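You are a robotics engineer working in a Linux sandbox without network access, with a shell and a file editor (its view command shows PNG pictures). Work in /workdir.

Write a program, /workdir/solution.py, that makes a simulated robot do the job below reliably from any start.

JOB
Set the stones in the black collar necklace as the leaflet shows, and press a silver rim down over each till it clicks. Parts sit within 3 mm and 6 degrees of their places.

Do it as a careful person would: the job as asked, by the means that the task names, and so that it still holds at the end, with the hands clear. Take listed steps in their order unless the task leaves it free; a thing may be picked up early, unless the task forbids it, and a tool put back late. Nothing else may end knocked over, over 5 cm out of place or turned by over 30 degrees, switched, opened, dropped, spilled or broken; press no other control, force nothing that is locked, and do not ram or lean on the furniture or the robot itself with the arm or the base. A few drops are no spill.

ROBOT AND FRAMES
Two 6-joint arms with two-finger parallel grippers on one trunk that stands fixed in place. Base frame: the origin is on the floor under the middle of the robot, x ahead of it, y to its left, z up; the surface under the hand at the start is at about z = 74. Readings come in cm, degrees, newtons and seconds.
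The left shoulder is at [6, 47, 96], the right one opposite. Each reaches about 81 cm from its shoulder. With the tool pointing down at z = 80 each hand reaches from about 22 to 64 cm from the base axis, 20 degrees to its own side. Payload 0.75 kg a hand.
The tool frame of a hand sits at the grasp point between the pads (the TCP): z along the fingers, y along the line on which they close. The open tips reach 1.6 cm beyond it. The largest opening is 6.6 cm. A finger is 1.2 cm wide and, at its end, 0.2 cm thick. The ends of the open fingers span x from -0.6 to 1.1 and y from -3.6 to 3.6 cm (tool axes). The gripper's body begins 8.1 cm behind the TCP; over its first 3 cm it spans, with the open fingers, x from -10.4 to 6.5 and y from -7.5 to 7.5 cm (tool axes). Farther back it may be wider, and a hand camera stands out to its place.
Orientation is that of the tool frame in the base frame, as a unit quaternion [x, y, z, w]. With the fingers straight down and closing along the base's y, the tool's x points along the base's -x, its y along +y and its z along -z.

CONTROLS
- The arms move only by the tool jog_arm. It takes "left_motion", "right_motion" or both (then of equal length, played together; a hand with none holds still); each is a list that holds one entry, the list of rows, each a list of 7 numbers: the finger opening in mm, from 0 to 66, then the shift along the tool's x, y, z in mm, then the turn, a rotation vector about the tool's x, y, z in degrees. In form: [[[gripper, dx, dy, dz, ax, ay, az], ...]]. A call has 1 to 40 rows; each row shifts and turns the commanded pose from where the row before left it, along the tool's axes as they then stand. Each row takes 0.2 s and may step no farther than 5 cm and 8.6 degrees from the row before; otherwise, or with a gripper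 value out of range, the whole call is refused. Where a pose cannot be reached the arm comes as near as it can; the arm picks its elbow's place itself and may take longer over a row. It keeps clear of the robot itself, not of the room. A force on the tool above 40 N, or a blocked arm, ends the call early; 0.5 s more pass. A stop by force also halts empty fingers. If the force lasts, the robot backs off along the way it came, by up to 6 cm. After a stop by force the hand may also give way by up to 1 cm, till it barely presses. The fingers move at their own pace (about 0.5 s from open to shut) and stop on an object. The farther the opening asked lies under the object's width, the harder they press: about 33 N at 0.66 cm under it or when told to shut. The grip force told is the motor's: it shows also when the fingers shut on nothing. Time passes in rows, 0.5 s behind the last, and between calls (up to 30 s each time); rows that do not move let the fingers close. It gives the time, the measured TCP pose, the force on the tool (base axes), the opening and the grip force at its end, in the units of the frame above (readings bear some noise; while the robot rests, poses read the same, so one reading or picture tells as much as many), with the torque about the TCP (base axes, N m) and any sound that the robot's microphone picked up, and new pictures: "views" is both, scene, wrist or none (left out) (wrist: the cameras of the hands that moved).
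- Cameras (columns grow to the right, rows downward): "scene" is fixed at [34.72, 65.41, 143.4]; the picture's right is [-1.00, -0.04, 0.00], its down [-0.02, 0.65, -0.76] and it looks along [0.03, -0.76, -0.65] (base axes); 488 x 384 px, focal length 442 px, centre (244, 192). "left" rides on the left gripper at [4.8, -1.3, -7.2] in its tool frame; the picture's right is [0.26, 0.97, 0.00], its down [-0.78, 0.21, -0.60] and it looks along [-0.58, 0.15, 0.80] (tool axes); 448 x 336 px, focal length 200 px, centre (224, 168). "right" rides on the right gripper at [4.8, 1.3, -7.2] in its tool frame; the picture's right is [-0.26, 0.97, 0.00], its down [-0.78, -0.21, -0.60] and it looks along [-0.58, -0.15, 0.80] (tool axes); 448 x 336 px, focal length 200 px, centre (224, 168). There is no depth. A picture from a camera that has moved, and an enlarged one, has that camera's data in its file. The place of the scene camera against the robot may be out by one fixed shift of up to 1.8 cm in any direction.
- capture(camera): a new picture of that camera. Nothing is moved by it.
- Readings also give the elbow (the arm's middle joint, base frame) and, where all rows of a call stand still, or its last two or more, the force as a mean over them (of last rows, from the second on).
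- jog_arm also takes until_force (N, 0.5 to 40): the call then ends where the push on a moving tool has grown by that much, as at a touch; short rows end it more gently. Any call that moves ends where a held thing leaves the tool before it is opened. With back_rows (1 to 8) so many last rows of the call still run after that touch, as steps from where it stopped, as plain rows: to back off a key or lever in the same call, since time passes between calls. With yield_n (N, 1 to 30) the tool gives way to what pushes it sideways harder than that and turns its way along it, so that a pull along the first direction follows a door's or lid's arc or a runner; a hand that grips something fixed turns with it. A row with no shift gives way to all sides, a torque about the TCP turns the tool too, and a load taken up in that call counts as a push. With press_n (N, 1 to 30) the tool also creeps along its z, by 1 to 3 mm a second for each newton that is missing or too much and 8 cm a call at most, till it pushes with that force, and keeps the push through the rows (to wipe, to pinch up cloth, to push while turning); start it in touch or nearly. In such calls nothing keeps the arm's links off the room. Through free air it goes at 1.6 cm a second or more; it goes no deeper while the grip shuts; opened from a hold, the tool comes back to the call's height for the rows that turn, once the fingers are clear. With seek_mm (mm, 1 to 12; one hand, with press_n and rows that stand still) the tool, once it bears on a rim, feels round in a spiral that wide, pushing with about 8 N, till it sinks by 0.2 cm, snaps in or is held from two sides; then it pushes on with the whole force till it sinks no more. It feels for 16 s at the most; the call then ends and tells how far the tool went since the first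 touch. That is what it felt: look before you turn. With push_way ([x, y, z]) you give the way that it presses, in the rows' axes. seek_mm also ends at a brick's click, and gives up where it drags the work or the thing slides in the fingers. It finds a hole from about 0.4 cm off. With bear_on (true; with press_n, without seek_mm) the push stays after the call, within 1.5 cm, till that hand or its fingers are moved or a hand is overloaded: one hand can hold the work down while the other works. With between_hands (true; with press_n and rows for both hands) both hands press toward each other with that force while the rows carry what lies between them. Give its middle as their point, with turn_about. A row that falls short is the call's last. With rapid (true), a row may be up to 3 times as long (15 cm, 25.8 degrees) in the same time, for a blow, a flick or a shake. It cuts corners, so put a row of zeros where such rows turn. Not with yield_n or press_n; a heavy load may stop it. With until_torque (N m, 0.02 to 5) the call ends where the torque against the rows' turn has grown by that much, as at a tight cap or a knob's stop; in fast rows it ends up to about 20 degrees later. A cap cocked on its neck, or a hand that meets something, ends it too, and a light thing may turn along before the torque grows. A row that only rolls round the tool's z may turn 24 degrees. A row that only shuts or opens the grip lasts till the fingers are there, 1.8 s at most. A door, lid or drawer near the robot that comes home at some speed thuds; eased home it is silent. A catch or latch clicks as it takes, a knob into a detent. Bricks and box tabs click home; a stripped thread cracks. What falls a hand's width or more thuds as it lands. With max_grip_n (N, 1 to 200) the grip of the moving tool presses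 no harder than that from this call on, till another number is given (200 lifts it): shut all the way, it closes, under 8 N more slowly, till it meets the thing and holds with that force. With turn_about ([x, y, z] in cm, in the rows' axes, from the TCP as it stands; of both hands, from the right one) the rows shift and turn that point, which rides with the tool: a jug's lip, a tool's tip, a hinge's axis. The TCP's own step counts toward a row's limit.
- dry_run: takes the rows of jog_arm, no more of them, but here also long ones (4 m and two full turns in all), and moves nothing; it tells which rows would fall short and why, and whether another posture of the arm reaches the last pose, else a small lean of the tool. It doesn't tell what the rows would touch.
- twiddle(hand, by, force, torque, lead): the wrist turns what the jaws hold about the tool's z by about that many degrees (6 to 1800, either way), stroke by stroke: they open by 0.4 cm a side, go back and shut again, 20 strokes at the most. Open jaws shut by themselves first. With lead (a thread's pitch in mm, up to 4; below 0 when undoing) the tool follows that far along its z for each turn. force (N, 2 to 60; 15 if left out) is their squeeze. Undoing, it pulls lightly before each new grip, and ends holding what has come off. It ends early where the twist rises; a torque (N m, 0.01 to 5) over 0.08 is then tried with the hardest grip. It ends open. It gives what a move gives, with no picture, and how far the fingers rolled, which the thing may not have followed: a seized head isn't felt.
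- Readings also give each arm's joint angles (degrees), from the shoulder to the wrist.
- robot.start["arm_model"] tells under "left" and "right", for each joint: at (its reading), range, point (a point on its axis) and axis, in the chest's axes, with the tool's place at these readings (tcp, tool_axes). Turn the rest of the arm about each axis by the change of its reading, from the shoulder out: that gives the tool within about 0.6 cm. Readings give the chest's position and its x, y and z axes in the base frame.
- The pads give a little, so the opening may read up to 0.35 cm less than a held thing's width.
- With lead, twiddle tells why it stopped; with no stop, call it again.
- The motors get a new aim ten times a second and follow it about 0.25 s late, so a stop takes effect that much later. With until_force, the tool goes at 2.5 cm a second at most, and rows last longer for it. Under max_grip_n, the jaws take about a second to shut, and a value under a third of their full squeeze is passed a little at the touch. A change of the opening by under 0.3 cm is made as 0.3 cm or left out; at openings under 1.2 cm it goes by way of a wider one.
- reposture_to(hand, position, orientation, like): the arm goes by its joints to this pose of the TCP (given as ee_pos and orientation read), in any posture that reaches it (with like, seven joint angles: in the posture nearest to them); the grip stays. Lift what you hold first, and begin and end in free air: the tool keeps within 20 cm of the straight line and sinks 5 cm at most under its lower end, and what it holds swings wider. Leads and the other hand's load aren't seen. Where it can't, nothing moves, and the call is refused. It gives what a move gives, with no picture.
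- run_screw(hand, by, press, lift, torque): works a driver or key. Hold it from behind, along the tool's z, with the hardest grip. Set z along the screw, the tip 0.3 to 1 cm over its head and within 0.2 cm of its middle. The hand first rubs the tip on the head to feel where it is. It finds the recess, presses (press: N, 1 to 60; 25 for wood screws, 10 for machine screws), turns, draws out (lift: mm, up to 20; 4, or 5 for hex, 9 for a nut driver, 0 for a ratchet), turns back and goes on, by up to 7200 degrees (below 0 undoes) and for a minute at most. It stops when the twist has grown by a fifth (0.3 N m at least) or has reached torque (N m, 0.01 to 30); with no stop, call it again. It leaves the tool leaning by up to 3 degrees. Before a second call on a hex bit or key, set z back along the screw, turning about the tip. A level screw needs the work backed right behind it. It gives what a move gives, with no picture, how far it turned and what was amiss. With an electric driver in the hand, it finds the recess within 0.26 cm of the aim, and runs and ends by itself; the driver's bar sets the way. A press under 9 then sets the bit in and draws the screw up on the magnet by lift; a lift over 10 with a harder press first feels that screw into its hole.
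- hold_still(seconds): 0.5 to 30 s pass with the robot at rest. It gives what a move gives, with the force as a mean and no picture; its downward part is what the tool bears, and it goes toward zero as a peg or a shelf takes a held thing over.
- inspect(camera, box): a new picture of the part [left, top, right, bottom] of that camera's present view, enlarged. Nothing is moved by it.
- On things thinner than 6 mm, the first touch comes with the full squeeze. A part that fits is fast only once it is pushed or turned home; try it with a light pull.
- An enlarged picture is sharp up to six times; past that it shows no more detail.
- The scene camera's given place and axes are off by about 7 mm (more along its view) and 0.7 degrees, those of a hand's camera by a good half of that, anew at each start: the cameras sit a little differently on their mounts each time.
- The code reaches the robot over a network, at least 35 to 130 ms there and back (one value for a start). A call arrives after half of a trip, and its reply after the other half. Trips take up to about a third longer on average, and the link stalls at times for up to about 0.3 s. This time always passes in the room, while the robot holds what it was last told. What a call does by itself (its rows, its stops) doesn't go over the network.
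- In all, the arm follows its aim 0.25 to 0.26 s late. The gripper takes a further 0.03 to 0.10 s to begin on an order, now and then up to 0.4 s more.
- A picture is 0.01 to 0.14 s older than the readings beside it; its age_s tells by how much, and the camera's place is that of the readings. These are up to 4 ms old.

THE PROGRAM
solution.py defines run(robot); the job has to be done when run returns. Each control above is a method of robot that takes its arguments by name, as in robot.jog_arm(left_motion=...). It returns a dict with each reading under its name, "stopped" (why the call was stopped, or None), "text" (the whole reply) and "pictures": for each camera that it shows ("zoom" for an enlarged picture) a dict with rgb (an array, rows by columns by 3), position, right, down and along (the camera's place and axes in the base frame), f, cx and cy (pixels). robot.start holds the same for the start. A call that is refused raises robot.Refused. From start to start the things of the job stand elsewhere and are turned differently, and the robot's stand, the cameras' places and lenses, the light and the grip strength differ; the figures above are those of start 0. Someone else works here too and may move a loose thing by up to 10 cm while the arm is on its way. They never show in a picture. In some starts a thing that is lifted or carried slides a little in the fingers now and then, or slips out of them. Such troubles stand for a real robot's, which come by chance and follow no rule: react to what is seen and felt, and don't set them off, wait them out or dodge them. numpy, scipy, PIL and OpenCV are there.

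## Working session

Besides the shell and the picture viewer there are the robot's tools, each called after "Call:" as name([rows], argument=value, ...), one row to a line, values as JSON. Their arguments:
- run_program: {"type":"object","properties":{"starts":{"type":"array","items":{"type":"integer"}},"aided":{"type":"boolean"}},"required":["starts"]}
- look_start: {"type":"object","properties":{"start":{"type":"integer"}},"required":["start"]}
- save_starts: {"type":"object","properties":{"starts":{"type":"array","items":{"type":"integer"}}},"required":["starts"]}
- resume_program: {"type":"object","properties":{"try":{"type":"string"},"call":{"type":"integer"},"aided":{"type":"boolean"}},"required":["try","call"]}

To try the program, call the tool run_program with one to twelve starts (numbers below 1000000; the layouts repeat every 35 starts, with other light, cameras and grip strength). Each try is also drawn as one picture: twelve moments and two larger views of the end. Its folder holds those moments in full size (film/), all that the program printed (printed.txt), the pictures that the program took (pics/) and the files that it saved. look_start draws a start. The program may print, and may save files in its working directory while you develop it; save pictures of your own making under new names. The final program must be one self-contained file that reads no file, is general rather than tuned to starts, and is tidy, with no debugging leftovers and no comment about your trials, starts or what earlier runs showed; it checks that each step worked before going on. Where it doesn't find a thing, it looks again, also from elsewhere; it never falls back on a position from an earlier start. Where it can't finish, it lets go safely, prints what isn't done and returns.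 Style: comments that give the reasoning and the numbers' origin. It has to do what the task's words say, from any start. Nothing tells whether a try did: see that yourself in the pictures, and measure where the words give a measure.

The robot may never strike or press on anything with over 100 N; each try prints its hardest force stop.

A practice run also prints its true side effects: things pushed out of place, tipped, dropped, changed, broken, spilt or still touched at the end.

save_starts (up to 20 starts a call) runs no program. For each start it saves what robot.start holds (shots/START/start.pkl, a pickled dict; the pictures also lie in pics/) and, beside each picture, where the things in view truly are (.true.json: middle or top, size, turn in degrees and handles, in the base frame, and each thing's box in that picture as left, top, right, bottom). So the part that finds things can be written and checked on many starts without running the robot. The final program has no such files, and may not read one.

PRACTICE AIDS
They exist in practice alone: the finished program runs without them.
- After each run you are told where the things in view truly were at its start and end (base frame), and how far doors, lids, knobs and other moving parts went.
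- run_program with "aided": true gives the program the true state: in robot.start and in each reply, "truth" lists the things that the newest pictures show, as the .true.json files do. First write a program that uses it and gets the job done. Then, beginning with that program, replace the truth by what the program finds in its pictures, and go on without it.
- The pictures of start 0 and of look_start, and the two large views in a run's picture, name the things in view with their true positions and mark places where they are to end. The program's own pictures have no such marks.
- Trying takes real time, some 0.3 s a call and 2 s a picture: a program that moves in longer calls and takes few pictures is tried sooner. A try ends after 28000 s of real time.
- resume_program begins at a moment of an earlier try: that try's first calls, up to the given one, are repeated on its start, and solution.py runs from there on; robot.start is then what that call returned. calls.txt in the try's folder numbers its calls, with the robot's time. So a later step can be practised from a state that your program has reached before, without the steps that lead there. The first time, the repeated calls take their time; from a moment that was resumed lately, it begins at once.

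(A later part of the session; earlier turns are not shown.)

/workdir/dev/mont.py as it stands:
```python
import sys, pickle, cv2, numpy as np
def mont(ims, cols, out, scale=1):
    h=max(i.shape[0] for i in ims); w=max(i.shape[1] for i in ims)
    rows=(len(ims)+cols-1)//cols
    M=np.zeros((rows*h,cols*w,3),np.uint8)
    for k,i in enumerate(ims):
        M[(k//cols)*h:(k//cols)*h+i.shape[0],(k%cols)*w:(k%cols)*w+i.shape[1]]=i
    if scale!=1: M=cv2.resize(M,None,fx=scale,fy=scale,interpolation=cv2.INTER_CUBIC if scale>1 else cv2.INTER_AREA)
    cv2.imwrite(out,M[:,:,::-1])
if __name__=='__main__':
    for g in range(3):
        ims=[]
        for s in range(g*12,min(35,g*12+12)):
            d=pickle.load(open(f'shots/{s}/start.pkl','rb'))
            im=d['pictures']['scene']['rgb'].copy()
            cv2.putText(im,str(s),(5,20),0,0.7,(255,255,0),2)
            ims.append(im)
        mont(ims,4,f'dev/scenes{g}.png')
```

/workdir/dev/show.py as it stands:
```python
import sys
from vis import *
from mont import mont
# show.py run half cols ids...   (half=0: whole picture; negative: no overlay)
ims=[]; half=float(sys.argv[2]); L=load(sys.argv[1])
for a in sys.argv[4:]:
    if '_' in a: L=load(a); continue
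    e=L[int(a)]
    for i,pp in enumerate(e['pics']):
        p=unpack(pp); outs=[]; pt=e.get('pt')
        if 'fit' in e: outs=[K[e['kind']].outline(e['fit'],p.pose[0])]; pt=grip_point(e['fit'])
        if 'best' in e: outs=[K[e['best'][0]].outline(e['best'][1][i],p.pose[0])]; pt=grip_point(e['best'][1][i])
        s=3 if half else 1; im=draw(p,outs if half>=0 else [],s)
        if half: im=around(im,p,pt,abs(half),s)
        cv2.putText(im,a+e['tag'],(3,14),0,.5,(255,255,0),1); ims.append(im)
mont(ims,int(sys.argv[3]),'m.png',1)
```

Call:
run_program(starts=[13,0,12,33,10,21], aided=true)

```text
start 13: the program ran to its end; ended at 1399 s after 924 calls; force stops 0; side effects: none; picture: runs/025_start13/film.png
truly, at the start (base frame, cm): large purple stone middle [52.4, 36.0, 74.7], turned 110.0 degrees; medium teal stone middle [26.0, 28.9, 74.6], turned 49.0 degrees; medium teal stone middle [47.7, -8.5, 75.7], turned -78.0 degrees; small red stone middle [63.5, 25.4, 75.7], turned -80.0 degrees; small red stone middle [48.7, 41.7, 74.6], turned -118.0 degrees; tiny blue stone middle [42.6, -13.1, 75.6], turned -53.0 degrees; tiny blue stone middle [36.3, 19.3, 74.5], turned 152.0 degrees; large silver rim middle [36.7, 0.2, 74.4], turned -18.0 degrees; medium silver rim middle [61.2, -22.9, 75.5], turned 118.0 degrees; medium silver rim middle [59.0, -8.5, 75.5], turned -90.0 degrees; small silver rim middle [35.5, -12.9, 74.4], turned -51.0 degrees; small silver rim middle [43.8, -19.0, 75.5], turned 26.0 degrees; tiny silver rim middle [55.8, -27.3, 74.4], turned -143.0 degrees; tiny silver rim middle [59.4, -13.9, 75.5], turned 77.0 degrees; medium yellow stone middle [46.0, 23.8, 75.7], turned -90.0 degrees; black collar necklace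 middle [55.2, 5.0, 75.5], turned -90.0 degrees
truly, at the end (base frame, cm): large purple stone middle [49.0, 0.8, 76.2], turned -145.0 degrees; medium teal stone middle [49.6, 4.5, 76.1], turned -156.0 degrees; medium teal stone middle [50.1, -2.7, 76.1], turned -37.0 degrees; small red stone middle [52.3, -5.1, 76.1], turned -114.0 degrees; small red stone middle [51.5, 7.2, 76.1], turned 153.0 degrees; tiny blue stone middle [54.2, 8.8, 76.0], turned 73.0 degrees; large silver rim middle [49.0, 0.9, 75.9], turned 65.0 degrees; medium silver rim middle [50.0, -2.6, 75.9], turned 139.0 degrees; medium silver rim middle [49.6, 4.5, 75.9], turned 144.0 degrees; small silver rim middle [51.6, 7.2, 75.9], turned -55.0 degrees; small silver rim middle [52.3, -5.1, 75.9], turned 123.0 degrees; tiny silver rim middle [55.1, -6.4, 75.9], turned 127.0 degrees; tiny silver rim middle [54.2, 8.8, 75.9], turned 6.0 degrees; medium yellow stone middle [45.3, 19.8, 75.7], turned -88.0 degrees; small green stone middle [58.1, 25.5, 75.7], turned -88.0 degrees

start 0: the program ran to its end; ended at 867 s after 583 calls; force stops 0; side effects: none; picture: runs/025_start0/film.png
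truly, at the start (base frame, cm): large purple stone middle [42.0, 20.6, 74.7], turned 83.0 degrees; medium teal stone middle [32.9, 2.9, 74.6], turned -73.0 degrees; medium teal stone middle [64.9, -24.2, 75.7], turned 17.0 degrees; small red stone middle [47.4, 26.3, 74.6], turned -172.0 degrees; small red stone middle [40.7, -22.1, 75.0], turned 139.0 degrees; tiny blue stone middle [52.6, 25.5, 74.5], turned 6.0 degrees; tiny blue stone middle [29.8, 8.6, 74.5], turned 100.0 degrees; large silver rim middle [40.3, -34.5, 75.1], turned -95.0 degrees; medium silver rim middle [41.1, -28.0, 75.3], turned -100.0 degrees; medium silver rim middle [59.1, -35.3, 75.5], turned -142.0 degrees; small silver rim middle [59.9, -42.8, 74.4], turned -79.0 degrees; small silver rim middle [40.9, -2.7, 75.2], turned 159.0 degrees; tiny silver rim middle [46.4, -34.1, 75.5], turned -32.0 degrees; tiny silver rim middle [32.4, -37.8, 74.4], turned -161.0 degrees; medium yellow stone middle [46.0, 8.8, 75.7], turned -90.0 degrees; small green stone middle [59.0, 14.1, 75.7], turned -90.0 degrees
truly, at the end (base frame, cm): large purple stone middle [49.3, -10.3, 76.2], turned 47.0 degrees; medium teal stone middle [50.0, -6.7, 76.1], turned -89.0 degrees; small red stone middle [52.0, -4.0, 76.1], turned 44.0 degrees; tiny blue stone middle [54.6, -2.5, 76.0], turned -116.0 degrees; tiny blue stone middle [55.3, -17.6, 76.0], turned 57.0 degrees; large silver rim middle [49.3, -10.3, 75.9], turned 146.0 degrees; medium silver rim middle [50.0, -6.7, 75.9], turned 137.0 degrees; medium silver rim middle [50.3, -13.9, 75.9], turned 114.0 degrees; small silver rim middle [52.5, -16.4, 75.9], turned -61.0 degrees; small silver rim middle [52.0, -4.0, 75.9], turned -145.0 degrees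; tiny silver rim middle [54.7, -2.5, 75.9], turned -151.0 degrees; tiny silver rim middle [55.3, -17.7, 75.9], turned 48.0 degrees; medium yellow stone middle [46.1, 8.8, 75.7], turned -90.0 degrees

start 12: the program ran to its end; ended at 1510 s after 935 calls; force stops 0; side effects: none; picture: runs/025_start12/film.png
truly, at the start (base frame, cm): large purple stone middle [55.2, 15.7, 75.8], turned 96.0 degrees; medium teal stone middle [42.0, -7.9, 75.7], turned 142.0 degrees; medium teal stone middle [60.0, 12.3, 75.7], turned 25.0 degrees; small red stone middle [63.5, 16.3, 75.7], turned 10.0 degrees; small red stone middle [28.4, 13.6, 74.6], turned 108.0 degrees; tiny blue stone middle [39.3, 8.3, 74.5], turned -61.0 degrees; tiny blue stone middle [42.6, 32.6, 74.5], turned -79.0 degrees; large silver rim middle [44.2, -20.3, 75.5], turned 27.0 degrees; medium silver rim middle [47.7, -28.5, 75.3], turned -8.0 degrees; medium silver rim middle [63.3, -23.3, 75.5], turned -70.0 degrees; small silver rim middle [36.0, -15.2, 74.4], turned 0.0 degrees; small silver rim middle [40.9, 3.5, 75.2], turned -128.0 degrees; tiny silver rim middle [45.8, -14.6, 75.5], turned -157.0 degrees; tiny silver rim middle [39.0, -3.6, 74.4], turned -133.0 degrees; black collar necklace middle [55.2, 0.0, 75.5], turned -90.0 degrees; medium yellow stone middle [46.0, 18.8, 75.7], turned -90.0 degrees
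truly, at the end (base frame, cm): large purple stone middle [49.1, -0.2, 76.2], turned 137.0 degrees; medium teal stone middle [50.1, -3.8, 76.1], turned -166.0 degrees; medium teal stone middle [49.9, 3.4, 76.1], turned 21.0 degrees; small red stone middle [52.0, 6.0, 76.1], turned 2.0 degrees; small red stone middle [52.2, -6.3, 76.1], turned 25.0 degrees; tiny blue stone middle [55.0, -7.7, 76.0], turned -129.0 degrees; tiny blue stone middle [54.7, 7.5, 76.0], turned 48.0 degrees; large silver rim middle [49.2, -0.2, 75.9], turned -159.0 degrees; medium silver rim middle [49.9, 3.4, 75.9], turned -178.0 degrees; medium silver rim middle [50.1, -3.8, 75.9], turned 38.0 degrees; small silver rim middle [52.3, -6.3, 75.9], turned -105.0 degrees; small silver rim middle [52.0, 6.1, 75.9], turned -56.0 degrees; tiny silver rim middle [55.0, -7.7, 75.9], turned 55.0 degrees; tiny silver rim middle [46.3, -13.1, 75.5], turned -106.0 degrees; medium yellow stone middle [46.0, 18.8, 75.7], turned -90.0 degrees; small green stone middle [59.0, 24.1, 75.7], turned -90.0 degrees
Not done: 1 x tiny rim.

start 33: the program ran to its end; ended at 1010 s after 667 calls; force stops 0; side effects: none; picture: runs/025_start33/film.png
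truly, at the start (base frame, cm): large purple stone middle [45.0, 17.8, 75.8], turned -180.0 degrees; medium teal stone middle [54.2, 17.5, 75.7], turned -100.0 degrees; medium teal stone middle [34.0, 10.5, 74.6], turned -87.0 degrees; small red stone middle [50.3, 38.3, 74.6], turned -82.0 degrees; small red stone middle [36.9, 2.0, 75.7], turned -113.0 degrees; tiny blue stone middle [58.6, 18.5, 75.6], turned 33.0 degrees; tiny blue stone middle [46.8, 35.3, 74.5], turned -82.0 degrees; large silver rim middle [56.1, -20.9, 75.5], turned -159.0 degrees; medium silver rim middle [30.5, -4.7, 74.4], turned 139.0 degrees; medium silver rim middle [39.3, -20.8, 75.5], turned 178.0 degrees; small silver rim middle [42.9, -12.8, 75.5], turned 169.0 degrees; small silver rim middle [31.9, 16.6, 74.4], turned 61.0 degrees; tiny silver rim middle [53.9, -30.2, 74.4], turned 167.0 degrees; tiny silver rim middle [28.2, -11.5, 74.4], turned 87.0 degrees; medium yellow stone middle [41.0, 23.8, 75.7], turned -90.0 degrees; small green stone middle [54.0, 29.1, 75.7], turned -90.0 degrees
truly, at the end (base frame, cm): large purple stone middle [44.1, 5.0, 76.2], turned 12.0 degrees; medium teal stone middle [45.0, 8.6, 76.1], turned -169.0 degrees; small red stone middle [47.2, 11.2, 76.1], turned 137.0 degrees; tiny blue stone middle [49.8, -2.6, 76.0], turned -2.0 degrees; tiny blue stone middle [50.0, 12.6, 76.0], turned -1.0 degrees; large silver rim middle [44.1, 5.1, 75.9], turned -144.0 degrees; medium silver rim middle [45.0, 8.6, 75.9], turned 103.0 degrees; medium silver rim middle [45.0, 1.5, 75.9], turned 5.0 degrees; small silver rim middle [47.0, -1.2, 75.9], turned 99.0 degrees; small silver rim middle [47.2, 11.2, 75.9], turned -144.0 degrees; tiny silver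 rim middle [49.8, -2.6, 75.9], turned -88.0 degrees; tiny silver rim middle [50.0, 12.6, 75.9], turned 180.0 degrees; medium yellow stone middle [41.0, 23.8, 75.7], turned -90.0 degrees; small green stone middle [54.0, 29.1, 75.7], turned -90.0 degrees

start 10: the program ran to its end; ended at 316 s after 206 calls; force stops 1, the hardest at 57 N; side effects: none; picture: runs/025_start10/film.png
truly, at the start (base frame, cm): large purple stone middle [52.1, 24.2, 75.8], turned -113.0 degrees; medium teal stone middle [30.4, 18.5, 74.6], turned -73.0 degrees; medium teal stone middle [35.7, 23.6, 75.2], turned 96.0 degrees; small red stone middle [63.9, 22.4, 74.6], turned 11.0 degrees; small red stone middle [45.1, 22.6, 75.7], turned 150.0 degrees; tiny blue stone middle [39.6, 30.1, 75.6], turned 117.0 degrees; tiny blue stone middle [32.1, 13.0, 74.5], turned 98.0 degrees; large silver rim middle [47.3, -26.6, 74.4], turned 174.0 degrees; medium silver rim middle [37.6, 7.5, 75.5], turned -178.0 degrees; medium silver rim middle [46.1, 17.1, 75.5], turned 82.0 degrees; small silver rim middle [30.2, -15.8, 74.4], turned -141.0 degrees; small silver rim middle [37.7, -14.0, 75.5], turned 176.0 degrees; tiny silver rim middle [51.8, -21.4, 75.5], turned 0.0 degrees; tiny silver rim middle [37.0, -5.4, 75.5], turned 167.0 degrees; medium yellow stone middle [41.0, 23.8, 75.7], turned -90.0 degrees; small green stone middle [54.0, 29.1, 75.7], turned -90.0 degrees
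truly, at the end (base frame, cm): large purple stone middle [44.1, 5.0, 76.2], turned 150.0 degrees; medium teal stone middle [45.0, 1.4, 76.1], turned 130.0 degrees; medium teal stone middle [45.1, 8.6, 76.1], turned -179.0 degrees; small red stone middle [63.9, 22.4, 74.6], turned 11.0 degrees; small red stone middle [47.1, 11.2, 76.1], turned -46.0 degrees; tiny blue stone middle [48.2, 30.8, 75.6], turned 116.0 degrees; tiny blue stone middle [32.1, 13.0, 74.5], turned 98.0 degrees; large silver rim middle [47.3, -26.6, 74.4], turned 174.0 degrees; medium silver rim middle [37.6, 7.5, 75.5], turned -178.0 degrees; medium silver rim middle [46.1, 17.1, 75.5], turned 82.0 degrees; small silver rim middle [30.2, -15.8, 74.4], turned -141.0 degrees; small silver rim middle [37.7, -14.0, 75.5], turned 176.0 degrees; tiny silver rim middle [51.8, -21.4, 75.5], turned 0.0 degrees; tiny silver rim middle [37.0, -5.4, 75.5], turned 167.0 degrees; small green stone middle [54.0, 29.1, 75.7], turned -90.0 degrees; medium yellow stone middle [41.0, 23.8, 75.7], turned -90.0 degrees
abort

start 21: the program ran to its end; ended at 872 s after 596 calls; force stops 0; side effects: none; picture: runs/025_start21/film.png
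truly, at the start (base frame, cm): large purple stone middle [63.5, 18.8, 75.8], turned 145.0 degrees; medium teal stone middle [53.2, 18.7, 75.7], turned 63.0 degrees; medium teal stone middle [64.5, 25.2, 75.7], turned 60.0 degrees; small red stone middle [47.6, 29.3, 74.9], turned 5.0 degrees; small red stone middle [43.6, 25.2, 75.7], turned 154.0 degrees; tiny blue stone middle [54.9, 23.4, 75.6], turned 165.0 degrees; tiny blue stone middle [30.0, 18.7, 74.5], turned 131.0 degrees; large silver rim middle [45.6, -36.7, 74.4], turned 78.0 degrees; medium silver rim middle [60.5, -23.6, 75.5], turned -25.0 degrees; medium silver rim middle [62.9, -14.0, 75.5], turned 44.0 degrees; small silver rim middle [36.5, -22.2, 74.4], turned -1.0 degrees; small silver rim middle [42.2, 12.0, 75.5], turned -7.0 degrees; tiny silver rim middle [41.9, 0.7, 75.5], turned -34.0 degrees; tiny silver rim middle [31.8, -29.1, 74.4], turned 23.0 degrees; black collar necklace middle [55.2, 0.0, 75.5], turned -90.0 degrees; medium yellow stone middle [46.0, 18.8, 75.7], turned -90.0 degrees
truly, at the end (base frame, cm): large purple stone middle [49.1, -0.1, 76.2], turned 64.0 degrees; medium teal stone middle [50.0, -3.7, 76.1], turned 110.0 degrees; medium teal stone middle [49.8, 3.4, 76.1], turned -27.0 degrees; small red stone middle [52.0, 6.1, 76.1], turned -146.0 degrees; small red stone middle [52.2, -6.3, 76.1], turned -131.0 degrees; tiny blue stone middle [55.0, -7.7, 76.0], turned -102.0 degrees; tiny blue stone middle [54.6, 7.5, 76.0], turned -117.0 degrees; large silver rim middle [49.1, -0.2, 75.9], turned -17.0 degrees; medium silver rim middle [50.0, -3.7, 75.9], turned -1.0 degrees; medium silver rim middle [49.9, 3.4, 75.9], turned 68.0 degrees; small silver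 rim middle [52.2, -6.3, 75.9], turned -105.0 degrees; small silver rim middle [51.9, 6.1, 75.9], turned -33.0 degrees; tiny silver rim middle [54.6, 7.5, 75.9], turned -19.0 degrees; tiny silver rim middle [55.0, -7.6, 75.9], turned -140.0 degrees; medium yellow stone middle [46.0, 18.8, 75.7], turned -90.0 degrees; small green stone middle [59.0, 24.1, 75.7], turned -90.0 degrees
```

```bash
cd /workdir/runs; for s in 13 0 33 21; do echo == $s; grep -E "PRESS|press |!!|HALT|HOLD|SITS False" 025_start$s/out.txt | sed 's/  */ /g' | cut -c1-250; done
```

```text
== 13
 281 HOLD slid True known True #54 0.55/12.5 0.80/11.5 0.17 7
 532 HOLD slid False known False #118 0.34/6.0 0.45/5.9 0.37 2
 532 !! Trying again: the tiny blue stone sits badly in the fingers.
 652 press grip False 3:z-0.04,xy0.04,F3/7 8:z-0.08,xy0.12,F10/12 13:z-0.17,xy0.22,F3/13 <large [49.3, 5.1, 76.1] T0>
 652 PRESS large rim cup 0 left lean 21 cost 1.4
 669 press tips True 3:z-0.01,xy0.01,F12/10 10:z-0.05,xy0.06,F6/18 16:z-0.09,xy0.12,F22/23 SNAP <large [49.3, 5.1, 75.9] T0>
 724 !! Trying again: the hand won't line up with the cup.
 760 !! Trying again: the collar isn't where it was.
 785 !! Trying again: the medium rim isn't where it was.
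 812 !! Trying again: what the fingers hold isn't as wide as the medium rim.
 919 press grip False 3:z-0.02,xy0.03,F8/9 8:z-0.04,xy0.05,F2/12 13:z-0.11,xy0.09,F2/18 <medium [50.2, -2.7, 76.1] T0>
 919 PRESS medium rim cup -27 right lean 21 cost 1.3
 936 press tips True 3:z-0.02,xy0.04,F3/9 10:z-0.14,xy0.05,F8/14 SNAP <medium [50.2, -2.7, 75.9] T0>
1076 press grip False 3:z-0.36,xy0.24,F4/4 8:z-0.39,xy0.31,F23/9 13:z-0.41,xy0.39,F31/13 <medium [49.6, 4.4, 76.1] T0>
1076 PRESS medium rim cup 27 right lean 33 cost 2.3
1092 press tips True 3:z-0.05,xy0.03,F10/6 10:z-0.16,xy0.25,F3/13 SNAP <medium [49.6, 4.4, 75.9] T0>
1126 HOLD slid True known True #235 0.34/18.2 0.63/18.1 0.08 3
1129 HOLD slid True known True #236 0.29/18.2 0.60/18.3 0.17 2
1146 press grip False 3:z0.01,xy0.02,F7/10 8:z-0.02,xy0.15,F16/13 13:z-0.13,xy0.31,F19/13 <small [52.3, -5.2, 76.1] T0>
1146 PRESS small rim cup -51.45 right lean 27 cost 1.7
1165 press tips True 3:z0.00,xy0.04,F15/8 10:z-0.06,xy0.08,F3/16 16:z-0.12,xy0.19,F4/21 SNAP <small [52.3, -5.1, 75.9] T0>
1214 press grip False 3:z-0.02,xy0.05,F2/9 8:z-0.17,xy0.13,F10/15 13:z-0.31,xy0.21,F10/18 <small [51.5, 7.2, 76.1] T0>
1214 PRESS small rim cup 51.45 left lean 21 cost 1.8
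1231 press tips True 3:z-0.06,xy0.04,F7/10 10:z-0.15,xy0.03,F13/19 SNAP <small [51.5, 7.2, 75.9] T0>
1327 press grip False 3:z-0.05,xy0.02,F7/10 8:z-0.08,xy0.06,F9/14 13:z-0.18,xy0.10,F10/18 <tiny [55.2, -6.3, 76.1] T0>
1327 PRESS tiny rim cup -73.95 right lean 27 cost 1.7
1346 press tips True 3:z-0.03,xy0.03,F17/8 10:z-0.09,xy0.05,F13/14 16:z-0.21,xy0.18,F16/21 SNAP <tiny [55.1, -6.4, 75.9] T0>
1393 press grip True 3:z-0.00,xy0.02,F5/8 8:z-0.09,xy0.10,F7/13 SNAP <tiny [54.2, 8.8, 75.9] T0>
== 0
 498 press grip False 3:z-0.06,xy0.06,F4/7 8:z-0.12,xy0.10,F4/11 13:z-0.18,xy0.14,F7/16 <large [49.1, -10.0, 76.1] T0>
 498 PRESS large rim cup 0 right lean 9 cost 1.2
 515 press tips True 3:z0.00,xy0.01,F13/10 10:z-0.03,xy0.04,F15/15 16:z-0.08,xy0.13,F21/20 SNAP <large [49.1, -10.0, 75.9] T0>
 563 press grip True 3:z-0.16,xy0.07,F19/6 8:z-0.43,xy0.08,F10/14 13:z-0.58,xy0.11,F12/18 SNAP <medium [50.1, -13.7, 75.9] T0>
 607 press grip True 3:z-0.08,xy0.01,F9/7 8:z-0.20,xy0.07,F2/12 13:z-0.29,xy0.17,F11/16 SNAP <medium [49.9, -6.7, 75.9] T0>
 653 press grip False 3:z-0.02,xy0.06,F17/5 8:z-0.05,xy0.04,F8/12 13:z-0.27,xy0.08,F17/16 <small [52.4, -16.4, 76.1] T0>
 653 PRESS small rim cup -51.45 right lean 9 cost 1.2
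 674 press tips True 3:z0.00,xy0.01,F9/9 10:z-0.02,xy0.02,F1/17 16:z-0.06,xy0.12,F7/21 21:z-0.11,xy0.11,F3/26 SNAP <small [52.4, -16.3, 75.9] T0>
 694 !! Trying again: what the fingers hold isn't as wide as the small rim.
 742 press grip False 3:z-0.09,xy0.02,F2/6 8:z-0.12,xy0.08,F5/11 13:z-0.16,xy0.08,F2/16 <small [52.0, -4.0, 76.1] T0>
 742 PRESS small rim cup 51.45 right lean 21 cost 2.4
 764 press tips True 3:z-0.03,xy0.06,F14/6 10:z-0.10,xy0.11,F8/13 16:z-0.19,xy0.17,F16/20 SNAP <small [52.1, -4.0, 75.9] T0>
 816 press grip True 3:z-0.04,xy0.04,F1/10 8:z-0.16,xy0.09,F8/14 SNAP <tiny [55.3, -17.6, 75.9] T0>
 862 press grip True 3:z-0.10,xy0.09,F12/7 8:z-0.14,xy0.18,F1/11 13:z-0.25,xy0.23,F17/15 SNAP <tiny [54.7, -2.5, 75.9] T0>
== 33
 598 press grip False 3:z-0.02,xy0.03,F6/8 8:z-0.13,xy0.07,F1/14 13:z-0.22,xy0.15,F19/17 <large [44.2, 5.0, 76.1] T0>
 598 PRESS large rim cup 0 right lean 27 cost 1.8
 614 press tips True 3:z-0.02,xy0.04,F6/8 10:z-0.12,xy0.09,F9/14 SNAP <large [44.2, 5.0, 75.9] T0>
 677 press grip False 3:z-0.01,xy0.01,F11/8 8:z-0.04,xy0.07,F8/12 13:z-0.10,xy0.13,F2/16 <medium [45.0, 1.4, 76.1] T0>
 677 PRESS medium rim cup -27 right lean 27 cost 1.6
 696 press tips True 3:z-0.03,xy0.03,F13/7 10:z-0.09,xy0.07,F5/15 16:z-0.14,xy0.12,F22/21 SNAP <medium [45.0, 1.4, 75.9] T0>
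 745 press grip False 3:z-0.19,xy0.12,F5/7 8:z-0.21,xy0.13,F4/15 13:z-0.41,xy0.48,F7/18 <medium [45.1, 8.8, 76.1] T0>
 745 PRESS medium rim cup 27 left lean 21 cost 1.5
 762 press tips True 3:z-0.03,xy0.03,F10/9 10:z-0.13,xy0.04,F11/18 SNAP <medium [45.2, 8.9, 75.9] T0>
 810 press grip True 3:z-0.08,xy0.06,F11/7 8:z-0.41,xy0.37,F9/13 13:z-0.50,xy0.34,F8/21 SNAP <small [47.4, 11.3, 75.9] T0>
 863 press grip False 3:z-0.02,xy0.02,F14/7 8:z-0.30,xy0.21,F10/11 13:z-0.34,xy0.22,F2/16 <small [47.0, -1.1, 76.1] T0>
 863 PRESS small rim cup -51.45 right lean 21 cost 1.8
 882 press tips True 3:z-0.00,xy0.03,F5/7 10:z-0.09,xy0.15,F8/14 16:z-0.14,xy0.18,F6/22 SNAP <small [47.0, -1.1, 75.9] T0>
 928 press grip False 3:z-0.26,xy0.15,F4/5 8:z-0.27,xy0.17,F3/10 13:z-0.32,xy0.28,F3/12 <tiny [49.6, -2.6, 76.1] T0>
 928 PRESS tiny rim cup -73.95 right lean 21 cost 1.3
 948 press tips True 3:z-0.04,xy0.02,F1/8 10:z-0.06,xy0.06,F11/16 16:z-0.10,xy0.16,F5/19 21:z-0.18,xy0.26,F18/27 SNAP <tiny [49.6, -2.6, 75.9] T0>
1003 press grip True 3:z-0.26,xy0.17,F3/6 8:z-0.26,xy0.23,F5/13 13:z-0.36,xy0.27,F5/14 SNAP <tiny [50.0, 12.6, 75.9] T0>
== 21
 156 SITS False large purple stone <large [49.1, 0.0, 76.2] T0>
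 236 SITS False medium teal stone <medium [49.9, -3.6, 76.1] T0>
 326 !! Trying again: the tiny blue stone isn't where it was.
 495 press grip True 3:z-0.05,xy0.06,F5/7 8:z-0.07,xy0.07,F2/12 13:z-0.19,xy0.18,F7/14 SNAP <large [49.1, -0.1, 75.9] T0>
 544 press grip False 3:z-0.01,xy0.03,F1/6 8:z-0.02,xy0.08,F5/14 13:z-0.07,xy0.10,F2/17 <medium [50.1, -3.6, 76.1] T0>
 544 PRESS medium rim cup -27 right lean 21 cost 1.3
 561 press tips True 3:z-0.03,xy0.05,F7/7 10:z-0.10,xy0.07,F3/14 16:z-0.16,xy0.12,F5/18 SNAP <medium [50.0, -3.6, 75.9] T0>
 607 press grip True 3:z-0.08,xy0.06,F16/9 8:z-0.10,xy0.04,F7/14 13:z-0.23,xy0.14,F21/16 SNAP <medium [50.0, 3.5, 75.9] T0>
 652 press grip False 3:z-0.04,xy0.05,F1/8 8:z-0.02,xy0.07,F9/12 13:z-0.10,xy0.12,F21/15 <small [52.2, -6.3, 76.1] T0>
 652 PRESS small rim cup -51.45 right lean 21 cost 1.5
 669 press tips True 3:z-0.05,xy0.03,F1/8 10:z-0.08,xy0.03,F4/13 16:z-0.20,xy0.21,F3/20 SNAP <small [52.2, -6.2, 75.9] T0>
 720 press grip False 3:z-0.17,xy0.06,F7/9 8:z-0.24,xy0.09,F7/15 13:z-0.47,xy0.26,F9/17 <small [51.8, 6.0, 76.1] T0>
 720 PRESS small rim cup 51.45 left lean 21 cost 1.5
 742 press tips True 3:z-0.03,xy0.01,F11/8 10:z-0.10,xy0.13,F3/16 16:z-0.17,xy0.13,F11/19 SNAP <small [51.8, 6.0, 75.9] T0>
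 786 press grip True 3:z-0.05,xy0.02,F2/9 8:z-0.16,xy0.03,F3/11 SNAP <tiny [54.5, 7.5, 75.9] T0>
 845 press grip False 3:z-0.08,xy0.04,F7/8 8:z-0.12,xy0.06,F15/12 13:z-0.21,xy0.15,F16/17 <tiny [55.1, -7.7, 76.1] T0>
 845 PRESS tiny rim cup -73.95 right lean 27 cost 1.7
 864 press tips True 3:z-0.04,xy0.03,F1/8 10:z-0.10,xy0.08,F3/15 16:z-0.14,xy0.18,F6/19 SNAP <tiny [55.0, -7.6, 75.9] T0>
```

```bash
cd /workdir/runs; awk '$1>=669 && $1<=1076' 025_start13/out.txt | sed 's/  */ /g' | cut -c1-200
```

```text
 669 press tips True 3:z-0.01,xy0.01,F12/10 10:z-0.05,xy0.06,F6/18 16:z-0.09,xy0.12,F22/23 SNAP <large [49.3, 5.1, 75.9] T0>
 669 collar 0.81/26.4 [-0.05 0.05 0.14]
 669 refit sits #150 0.71/21.7 [0.12 0.06 0.1 ] 3.7
 669 SITS True large rim <large [49.3, 5.1, 75.9] T0>
 682 identify #151 medium T0 m11.4 | medium T178 m-3.8 | medium T131 m-9.8 | large T149 m-12.9 0.62/24.5 0.66/23.1
 682 examined True medium rim [59.5 -8.8 75.3] T0 <medium [59.3, -8.4, 75.5] T0>
 682 PLAN medium rim [59.5 -8.8 75.3] T0 cup 27 right cost 5.1 slant 39 lean 39 pad [-0. 0. 1.4] open 4.2
 692 refit take #152 0.63/24.6 [-0.07 0.01 0.03] 1.0
 693 refit take #153 0.62/25.0 [-0.03 0.04 0.02] 1.4
 697 took w -0.08 off pad [-0.22 0. 0.17] tipgap 0.53
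 700 refit lift #154 0.47/21.9 [0.15 0.02 0.03] 1.8
 700 lifted #155 0.47/22.0 0.48/21.8 0.11 4 tipgap 0.48
 710 over #156 0.71/22.0 0.73/22.0 0.05 0 collar 0.79/17.4 [ 0.04 -0.06 3.49]
 712 over #157 0.67/22.0 0.67/21.9 0.02 0 collar 0.76/17.2 [ 0.08 -0.03 2.19]
 714 over #158 0.67/21.9 0.77/22.9 0.12 7 collar 0.74/20.4 [-0.16 -0.17 0.64]
 715 over #159 0.66/21.7 0.75/22.7 0.08 6 collar 0.82/19.7 [0.08 0.11 0.63]
 716 over #160 0.67/21.7 0.76/22.9 0.14 7 collar 0.79/19.9 [-0.07 -0.06 0.71]
 718 over #161 0.62/21.9 0.71/21.6 0.13 2 collar 0.80/19.7 [ 0.25 -0.06 0.93]
 719 over #162 0.65/21.6 0.77/22.9 0.12 7 collar 0.81/20.5 [-0.07 -0.22 0.64]
 720 over #163 0.70/21.9 0.71/21.6 0.07 1 collar 0.82/20.9 [0.15 0.27 0.96]
 721 over #164 0.67/21.9 0.77/22.8 0.11 7 collar 0.77/20.5 [-0.14 -0.28 0.32]
 723 over #165 0.58/21.9 0.74/22.9 0.10 7 collar 0.73/21.6 [-0.02 0.26 1.15]
 724 !! Trying again: the hand won't line up with the cup.
 726 LAY [ 48. -34. 74.27] tilt 0 lean 37 cost 14.8
 745 laid <medium [47.2, -33.4, 74.4] T180>
 745 PLAN medium rim [ 48.3 -34. 74.2] T0 cup -27 right cost 2.9 slant 33 lean 33 pad [-0. 0. 1.4] open 4.2
 747 refit take #166 0.44/25.1 [-0.88 0.17 -0.37] 0.6
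 748 refit take #167 0.46/25.3 [-0.07 0.01 -0.34] 0.2
 753 took w -0.16 off pad [0.05 0. 0.63] tipgap 0.76
 756 refit lift #168 0.49/21.6 [ 0.04 -0.02 0.05] 2.0
 756 lifted #169 0.50/21.6 0.50/22.2 0.03 2 tipgap 0.67
 760 over #170 0.55/21.6 0.53/21.6 0.05 1 collar 0.15/24.3 [ 1.32 -0.05 4.3 ]
 760 !! Trying again: the collar isn't where it was.
 763 LAY [ 46. -36. 74.27] tilt 0 lean 32 cost 14.2
 783 laid <medium [46.4, -35.6, 74.4] T180>
 783 PLAN medium rim [ 46.5 -36. 74.2] T0 cup -27 right cost 2.6 slant 27 lean 27 pad [-0. 0. 1.4] open 4.2
 785 refit take #171 0.42/27.3 [0.12 0.01 0.05] 0.6
 785 !! Trying again: the medium rim isn't where it was.
 799 identify #172 medium T180 m17.6 | large T166 m-3.8 | large T166 m-4.9 | large T2 m-5.1 0.74/24.6 0.79/23.8
 799 examined True medium rim [ 46.6 -36. 74.2] T180 <medium [46.4, -35.6, 74.4] T180>
 799 PLAN medium rim [ 46.6 -36. 74.2] T180 cup -27 right cost 33.8 slant 129 lean -51 pad [0.72 0. 1.44] open 4.2
 806 refit take #173 0.64/23.7 [ 0.02 -0.05 0. ] 0.2
 807 refit take #174 0.49/19.6 [ 0.32 -0.23 0.1 ] 0.8
 812 !! Trying again: what the fingers hold isn't as wide as the medium rim.
 821 identify #175 medium T167 m-5.3 | large T176 m-5.5 | large T12 m-6.2 | large T151 m-9.3 0.25/24.7 0.34/29.2
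 821 examined False medium rim [ 46.6 -36. 74.2] T180 
 827 survey [ 46.59 -36. 74.23] 13 meyel 45,19 T178 m4; smgre 58,25 T1 m6; smrim 36,-13 T13 m13; tirim 61,-18 T2 m13; smrim 46,-24 T18 m3; larim 51,-28 T53 m3; merim 63,-27 T11 m11; tirim 56,-28 T13 m
 834 identify #177 medium T180 m17.8 | medium T18 m-2.1 | large T165 m-4.3 | medium T150 m-4.6 0.79/23.8 0.73/25.5
 834 examined True medium rim [ 44.2 -36.1 74.2] T180 
 834 PLAN medium rim [ 44.2 -36.1 74.2] T180 cup -27 right cost 33.0 slant 126 lean -54 pad [0.72 0. 1.44] open 4.2
 842 refit take #178 0.63/23.5 [-0.04 -0.04 0. ] 0.2
 843 refit take #179 0.52/18.2 [ 0.28 -0.18 0.03] 0.5
 847 took w -0.16 off pad [-0.1 0. 0.01] tipgap -0.03
 850 refit lift #180 0.60/13.6 [-0.41 0.13 -0.08] 0.8
 850 lifted #181 0.61/13.6 0.67/13.9 0.21 1 tipgap -0.13
 850 LAY [ 38. -22. 75.31] tilt -86 lean 40 cost 29.8
 870 laid <medium [37.6, -19.9, 74.4] T180>
 877 identify #182 medium T0 m2.9 | large T9 m-2.5 | large T12 m-3.9 | large T30 m-4.9 0.38/25.3 0.54/24.6
 877 examined True medium rim [ 62.1 -26.8 75.3] T0 <medium [61.9, -26.3, 75.5] T0>
 877 PLAN medium rim [ 62.1 -26.8 75.3] T0 cup -27 right cost 2.6 slant 24 lean 24 pad [0.02 0. 1.4 ] open 4.2
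 887 refit take #183 0.66/25.2 [-0.07 0.02 -0.13] 0.4
 889 refit take #184 0.70/25.9 [-0.01 0.03 0.03] 0.6
 894 took w -0.12 off pad [ 0.03 0. -0.11] tipgap 0.14
 897 refit lift #185 0.56/22.3 [-0.02 0.03 -0.05] 1.3
 897 lifted #186 0.57/22.1 0.57/22.2 0.01 1 tipgap 0.15
 900 over #187 0.63/22.2 0.73/22.1 0.15 2 collar 0.77/22.3 [-0.05 -0.42 3.97]
 902 over #188 0.70/22.1 0.77/21.4 0.11 2 collar 0.79/21.9 [-0.25 -0.29 1.39]
 903 over #189 0.71/22.1 0.76/21.3 0.16 3 collar 0.77/22.1 [ 0.09 -0. 0.75]
 904 over #190 0.70/22.2 0.77/21.6 0.16 1 collar 0.74/19.6 [0.18 0.16 1.13]
 906 over #191 0.73/22.1 0.78/20.8 0.14 3 collar 0.75/21.7 [-0.03 -0.01 0.72]
 919 press grip False 3:z-0.02,xy0.03,F8/9 8:z-0.04,xy0.05,F2/12 13:z-0.11,xy0.09,F2/18 <medium [50.2, -2.7, 76.1] T0>
 919 collar 0.75/24.5 [-0.22 0.18 -0.15]
 919 refit sits #192 0.72/25.3 [ 0.09 -0. 0.27] 2.1
 919 SITS True medium rim <medium [50.2, -2.7, 76.1] T0>
 919 PRESS medium rim cup -27 right lean 21 cost 1.3
 920 over #193 collar 0.83/23.3 [0.12 0.04 3.71]
 922 over #194 collar 0.83/21.1 [ 0.04 -0.33 1.87]
 924 over #195 collar 0.84/20.4 [0.11 0.13 1.76]
 925 over #196 collar 0.84/20.6 [-0.02 -0.08 1.29]
 936 press tips True 3:z-0.02,xy0.04,F3/9 10:z-0.14,xy0.05,F8/14 SNAP <medium [50.2, -2.7, 75.9] T0>
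 936 collar 0.84/19.9 [-0.01 -0.03 -0.08]
 936 refit sits #197 0.70/19.7 [ 0.02 -0.02 -0.06] 3.7
 936 SITS True medium rim <medium [50.2, -2.7, 75.9] T0>
 942 identify #198 large T154 m-9.9 | large T75 m-13.0 | large T117 m-14.2 | large T45 m-14.7 0.23/31.9 0.25/29.4
 942 examined False medium rim [ 38.2 -22.1 75.3] T86 <medium [37.6, -19.9, 74.4] T180>
 949 survey [ 38.23 -22.13 75.3 ] 13 meyel 45,19 T178 m4; smgre 58,25 T1 m6; smrim 36,-13 T13 m13; tirim 61,-18 T2 m13; smrim 45,-23 T7 m16; larim 50,-27 T53 m3; tirim 56,-28 T13 m9; larim 60,33 T39 m
 960 identify #200 medium T180 m17.2 | medium T1 m1.8 | large T165 m-5.9 | large T167 m-6.2 0.76/24.4 0.75/23.8
 960 examined True medium rim [ 37.8 -20.1 74.2] T180 <medium [37.6, -19.9, 74.4] T180>
 960 PLAN medium rim [ 37.8 -20.1 74.2] T180 cup 27 right cost 33.1 slant 126 lean -54 pad [0.72 0. 1.42] open 4.2
 972 refit take #201 0.67/23.5 [-0.11 0.17 0.11] 0.4
 973 refit take #202 0.53/18.3 [ 0.05 -0.06 -0.07] 0.8
 978 took w -0.08 off pad [-0.07 0. 0.2 ] tipgap -0.17
 981 refit lift #203 0.59/13.8 [-0.03 -0.04 -0.04] 0.8
 981 lifted #204 0.58/13.8 0.58/13.9 0.02 0 tipgap -0.21
 981 LAY [ 38. -20. 75.31] tilt -86 lean 40 cost 29.9
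 999 laid <medium [38.3, -19.4, 75.5] T90>
1006 identify #205 medium T90 m9.6 | large T90 m-4.1 | large T166 m-10.2 | large T58 m-10.8 0.58/24.1 0.69/18.1
1006 examined True medium rim [ 38.5 -19.5 75.3] T90 <medium [38.3, -19.4, 75.5] T90>
1006 PLAN medium rim [ 38.5 -19.5 75.3] T90 cup 27 right cost 3.7 slant 39 lean -51 pad [-0. 0. 1.4] open 4.2
1012 refit take #206 0.59/26.9 [-0.01 -0.15 0.02] 1.2
1013 refit take #207 0.63/25.1 [-0.03 0.06 0.04] 1.8
1019 took w -0.16 off pad [-0.07 0. 0.03] tipgap 0.32
1022 refit lift #208 0.58/21.1 [-0. 0.03 -0.01] 0.7
1022 lifted #209 0.58/21.1 0.58/21.0 0.00 0 tipgap 0.29
1022 LAY [ 46. -36. 74.27] tilt 0 lean 40 cost 15.1
1040 laid <medium [46.0, -35.5, 74.4] T0>
1040 PLAN medium rim [ 46.1 -36. 74.2] T0 cup 27 right cost 2.8 slant 33 lean 33 pad [-0. 0. 1.4] open 4.2
1042 refit take #210 0.68/25.5 [ 0.07 0. -0.12] 1.1
1044 refit take #211 0.63/25.3 [-0.01 -0.01 -0.01] 0.3
1048 took w -0.08 off pad [-0.11 0. -0.17] tipgap 0.17
1051 refit lift #212 0.56/22.1 [-0.03 0.01 0.07] 0.7
1051 lifted #213 0.56/21.8 0.52/21.8 0.08 4 tipgap 0.09
1056 over #214 0.67/21.8 0.71/22.5 0.05 4 collar 0.85/16.7 [-0.07 0.13 3.47]
1057 over #215 0.73/21.8 0.76/21.9 0.05 2 collar 0.83/18.7 [-0.02 -0.08 2.01]
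1059 over #216 0.72/21.8 0.76/21.8 0.08 3 collar 0.85/18.7 [0.08 0.14 1.08]
1060 over #217 0.74/21.7 0.78/21.8 0.07 3 collar 0.83/18.8 [ 0. -0.12 0.54]
1062 over #218 0.74/21.8 0.77/21.8 0.07 3 collar 0.83/19.4 [-0.06 -0.11 0.73]
1063 over #219 0.74/21.8 0.77/21.9 0.08 4 collar 0.84/18.4 [-0.02 0.01 0.8 ]
1076 press grip False 3:z-0.36,xy0.24,F4/4 8:z-0.39,xy0.31,F23/9 13:z-0.41,xy0.39,F31/13 <medium [49.6, 4.4, 76.1] T0>
1076 collar 0.87/20.5 [ 0.01 -0.07 -0.02]
1076 refit sits #220 0.82/25.7 [ 0.01 -0.02 0.25] 3.7
1076 SITS True medium rim <medium [49.6, 4.4, 76.1] T0>
1076 PRESS medium rim cup 27 right lean 33 cost 2.3
```

```bash
cd /workdir/runs; awk '$1>=225' 025_start10/out.txt | sed 's/  */ /g' | cut -c1-200 | head -50; echo; grep -E "PLAN|LAY|laid|!!|HALT|HOLD|SITS False" 025_start12/out.txt | sed 's/  */ /g' | cut -c1-150
```

```text
 226 refit take #37 0.79/17.2 [ 0.01 -0. 0.02] 0.5
 231 took w -0.14 off pad [-0.08 0. 0.01] tipgap 0.30
 235 refit lift #38 0.77/13.4 [ 0.02 -0. -0.04] 1.1
 235 lifted #39 0.74/13.1 0.81/12.9 0.06 4 tipgap 0.32
 242 over #40 0.78/13.0 0.87/12.6 0.11 4 collar 0.90/28.1 [ 0.12 -0.23 3.64]
 243 over #41 0.84/13.0 0.85/13.0 0.04 1 collar 0.90/28.3 [0.02 0.01 1.57]
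 245 over #42 0.85/13.1 0.87/12.6 0.04 2 collar 0.91/28.4 [-0.04 0.03 0.6 ]
 250 collar 0.90/30.0 [-0.01 0.14 0.07]
 250 colour 0.09 medium teal stone #43
 250 SITS True medium teal stone <medium [45.0, 1.4, 76.1] T0>
 256 identify #44 small T0 m13.9 | small T180 m10.2 | small T39 m3.8 | small T141 m3.5 0.91/14.0 0.90/13.6
 256 examined True small red stone [45.1 23.1 75.7] T0 <small [45.1, 22.6, 75.7] T0>
 256 PLAN small red stone [45.1 23.1 75.7] T0 cup 51.45 left cost 2.8 slant 27 lean 27 pad [-0. 0. 1.4] open 3.1
 261 refit take #45 0.83/14.5 [0.03 0.08 0.16] 0.1
 262 refit take #46 0.80/14.7 [-0.05 0.01 -0.01] 0.2
 268 took w -0.14 off pad [-0.04 0. 0.27] tipgap 0.51
 271 refit lift #47 0.74/11.1 [0.01 0.01 0.01] 0.2
 271 lifted #48 0.75/11.0 0.78/10.6 0.03 2 tipgap 0.50
 278 over #49 0.79/11.0 0.84/10.4 0.13 3 collar 0.84/25.0 [ 0.16 -0.14 3.74]
 280 over #50 0.79/10.8 0.82/10.8 0.15 1 collar 0.86/27.2 [ 0.01 -0.11 1.42]
 281 over #51 0.76/10.7 0.79/10.7 0.17 0 collar 0.88/27.7 [ 0.05 -0.07 0.93]
 286 collar 0.85/24.8 [-0.06 -0.13 0.08]
 286 colour 0.02 small red stone #52
 286 SITS True small red stone <small [47.1, 11.2, 76.1] T0>
 292 !! Trying again: no free way.
 295 !! Trying again: no free way.
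 298 !! Trying again: no free way.
 301 !! Trying again: no free way.
 303 !! Trying again: no free way.
 306 !! Trying again: no free way.
 309 !! Trying again: no free way.
 312 !! Trying again: no free way.
 314 !! Trying again: no free way.
 316 ABORT

 118 PLAN large purple stone [55.2 15.4 75.8] T0 cup 0 left cost 2.7 slant 27 lean 27 pad [-0. 0. 1.4] open 3.8
 164 PLAN medium teal stone [60.1 12. 75.7] T0 cup 27 left cost 2.9 slant 27 lean 27 pad [-0. 0. 1.4] open 3.4
 203 PLAN medium teal stone [42.1 -8.3 75.7] T0 cup -27 right cost 2.7 slant 27 lean 27 pad [-0. 0. 1.4] open 3.4
 246 PLAN small red stone [28.5 13.3 74.6] T0 cup -51.45 right cost 2.7 slant 27 lean 27 pad [-0. 0. 1.4] open 3.1
 298 PLAN small red stone [63.5 16.1 75.7] T0 cup 51.45 left cost 2.7 slant 27 lean 27 pad [-0. 0. 1.4] open 3.1
 335 PLAN tiny blue stone [42.7 32.2 74.6] T0 cup 73.95 left cost 2.6 slant 27 lean 27 pad [-0. 0. 1.4] open 2.8
 378 PLAN tiny blue stone [39.3 7.9 74.6] T166 cup -73.95 left cost 34.1 slant -141 lean 26 pad [0.3 0. 1.44] open 2.8
 395 LAY [39.33 7.93 74.65] tilt 166.48445732264145 lean 26 cost 0.0
 409 laid <tiny [39.4, 8.1, 74.6] T167> 
 417 PLAN tiny blue stone [39.4 7.8 74.6] T166 cup -73.95 left cost 34.3 slant -138 lean 28 pad [0.28 0. 1.44] open 2.8
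 434 LAY [34. 18. 74.87] tilt 86 lean -53 cost 30.4
 454 laid <tiny [34.1, 18.5, 74.8] T90> 
 460 PLAN tiny blue stone [34. 18.2 74.8] T91 cup -73.95 left cost 20.0 slant -54 lean 37 pad [0.64 0. 1.46] open 2.8
 478 LAY [28. 0. 74.54] tilt 0 lean -53 cost 16.4
 497 laid <tiny [28.0, 0.1, 74.5] T0> 
 497 PLAN tiny blue stone [28.1 -0.3 74.6] T0 cup -73.95 right cost 2.8 slant 24 lean 24 pad [0.02 0. 1.4 ] open 2.8
 544 PLAN large rim [ 44. -20.8 75.6] T0 cup 0 right cost 2.5 slant 27 lean 27 pad [-0. 0. 1.4] open 4.6
 630 PLAN medium rim [ 63.1 -23.9 75.6] T0 cup -27 right cost 2.7 slant 27 lean 27 pad [-0. 0. 1.4] open 4.2
 660 HOLD slid True known True #129 0.58/22.2 0.80/22.8 0.34 0
 718 PLAN medium rim [ 47.6 -28.9 75.2] T32 cup 27 right cost 2.8 slant 33 lean 1 pad [-0. 0. 1.4] open 4.2
 786 PLAN small rim [ 35.8 -15.5 74.5] T0 cup -51.45 right cost 2.7 slant 27 lean 27 pad [-0. 0. 1.4] open 3.9
 842 PLAN small rim [40.9 3. 75.2] T37 cup 51.45 left cost 2.5 slant 27 lean -10 pad [-0. 0. 1.4] open 3.9
 859 HALT stopped in row 3 (left hand): the held thing left the tool; the commanded pose is now the [-1.7 3.7 -0.2] heard None [40.37 2.91 77.99]
 859 !! Trying again: stopped in row 3 (left hand): the held thing left the tool; the commanded pose is now the measured one.
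 873 PLAN small rim [40.9 2.4 75.2] T36 cup 51.45 left cost 2.5 slant 27 lean -9 pad [-0. 0. 1.4] open 3.9
 886 !! Trying again: what the fingers hold isn't as wide as the small rim.
 895 PLAN small rim [40.9 2.3 75.2] T35 cup 51.45 left cost 5.5 slant -18 lean 17 pad [0.66 0. 1.4 ] open 3.9
 968 PLAN tiny rim [39.1 -4. 74.6] T177 cup 73.95 right cost 34.3 slant -141 lean 37 pad [-0. 0. 1.38] open 3.6
 991 LAY [39.05 -4.01 74.51] tilt 176.61211149994048 lean 37 cost 0.0
1005 laid <tiny [39.1, -3.8, 74.4] T180>
1028 PLAN tiny rim [ 45.7 -15.1 75.6] T0 cup -73.95 right cost 2.6 slant 27 lean 27 pad [-0. 0. 1.4] open 3.6
1102 PLAN tiny rim [39.1 -4.2 74.5] T179 cup 73.95 right cost 33.8 slant 129 lean -52 pad [0.7 0. 1.42] open 3.6
1119 LAY [ 50. -20. 76.38] tilt -86 lean 42 cost 29.6
1136 laid <tiny [49.5, -18.1, 75.5] T180>
1156 PLAN tiny rim [ 49.4 -18.5 75.6] T180 cup 73.95 right cost 32.4 slant 129 lean -51 pad [0.72 0. 1.44] open 3.6
1169 HALT stopped in row 3 (right hand): the held thing left the tool; the commanded pose is now the [-3.2 -0.8 1.8] heard None [ 50.24 -19.45 77.45]
1169 !! Trying again: stopped in row 3 (right hand): the held thing left the tool; the commanded pose is now the measured one.
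1194 PLAN tiny rim [ 48. -16.5 75.6] T179 cup 73.95 right cost 32.4 slant 129 lean -50 pad [0.7 0. 1.42] open 3.6
1210 LAY [ 50. -20. 76.38] tilt -86 lean 45 cost 29.4
1229 laid <tiny [49.1, -18.0, 75.5] T180>
1249 PLAN tiny rim [ 48.9 -18.4 75.6] T180 cup 73.95 right cost 32.4 slant 129 lean -51 pad [0.72 0. 1.44] open 3.6
1261 !! Trying again: what the fingers hold isn't as wide as the tiny rim.
1285 PLAN tiny rim [ 48. -16.9 75.7] T177 cup 73.95 right cost 32.3 slant 126 lean -51 pad [0.68 0. 1.38] open 3.6
1302 LAY [ 50. -20. 76.38] tilt -86 lean 43 cost 29.3
1321 laid <tiny [49.3, -18.0, 75.5] T180>
1343 PLAN tiny rim [ 49.2 -18.5 75.6] T180 cup 73.95 right cost 32.4 slant 129 lean -51 pad [0.72 0. 1.44] open 3.6
1357 !! Trying again: what the fingers hold isn't as wide as the tiny rim.
1365 PLAN tiny rim [ 48.2 -17.1 75.7] T175 cup 73.95 right cost 32.3 slant -138 lean 37 pad [0.02 0. 1.36] open 3.6
1383 LAY [ 48.23 -17.12 75.64] tilt 175.3063061335891 lean 37 cost 0.0
1398 laid <tiny [48.4, -16.5, 75.5] T180>
1406 PLAN tiny rim [ 48.2 -17. 75.6] T180 cup 73.95 right cost 32.4 slant 129 lean -51 pad [0.72 0. 1.44] open 3.6
1419 !! Trying again: what the fingers hold isn't as wide as the tiny rim.
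1443 PLAN tiny rim [ 47.5 -15.8 75.6] T179 cup 73.95 right cost 32.5 slant 129 lean -51 pad [0.7 0. 1.44] open 3.6
1457 !! Trying again: what the fingers hold isn't as wide as the tiny rim.
1481 PLAN tiny rim [ 46.8 -14.6 75.6] T178 cup 73.95 right cost 32.4 slant 126 lean -52 pad [0.7 0. 1.38] open 3.6
1494 !! Trying again: what the fingers hold isn't as wide as the tiny rim.
1510 !! Not done: 1 x tiny rim.
```

```bash
cd /workdir/runs/025_start13; awk '{print}' calls.txt | grep -n -E " (72[2-9]|7[34][0-9])\.[0-9]" | cut -c1-260 | head -30; ls film; cd /workdir/dev; python3 show.py 025_start13 0 3 164 165 166 170
```

```text
465:465 722.8 s jog_arm
466:466 722.9 s inspect
467:467 724.2 s jog_arm
468:468 725.9 s jog_arm
469:469 730.7 s jog_arm
470:470 732.2 s jog_arm
471:471 733.6 s jog_arm
472:472 735.2 s jog_arm
473:473 736.3 s jog_arm
474:474 737.7 s jog_arm
475:475 738.9 s jog_arm
476:476 740.1 s jog_arm
477:477 741.4 s jog_arm
478:478 743.0 s jog_arm
479:479 744.8 s jog_arm
480:480 746.6 s jog_arm
481:481 746.7 s inspect
482:482 748.3 s jog_arm
483:483 748.4 s inspect
484:484 749.8 s jog_arm
00_0s.png
01_46s.png
02_100s.png
03_146s.png
04_209s.png
05_309s.png
06_492s.png
07_675s.png
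08_834s.png
09_986s.png
10_1214s.png
11_1399s.png
```

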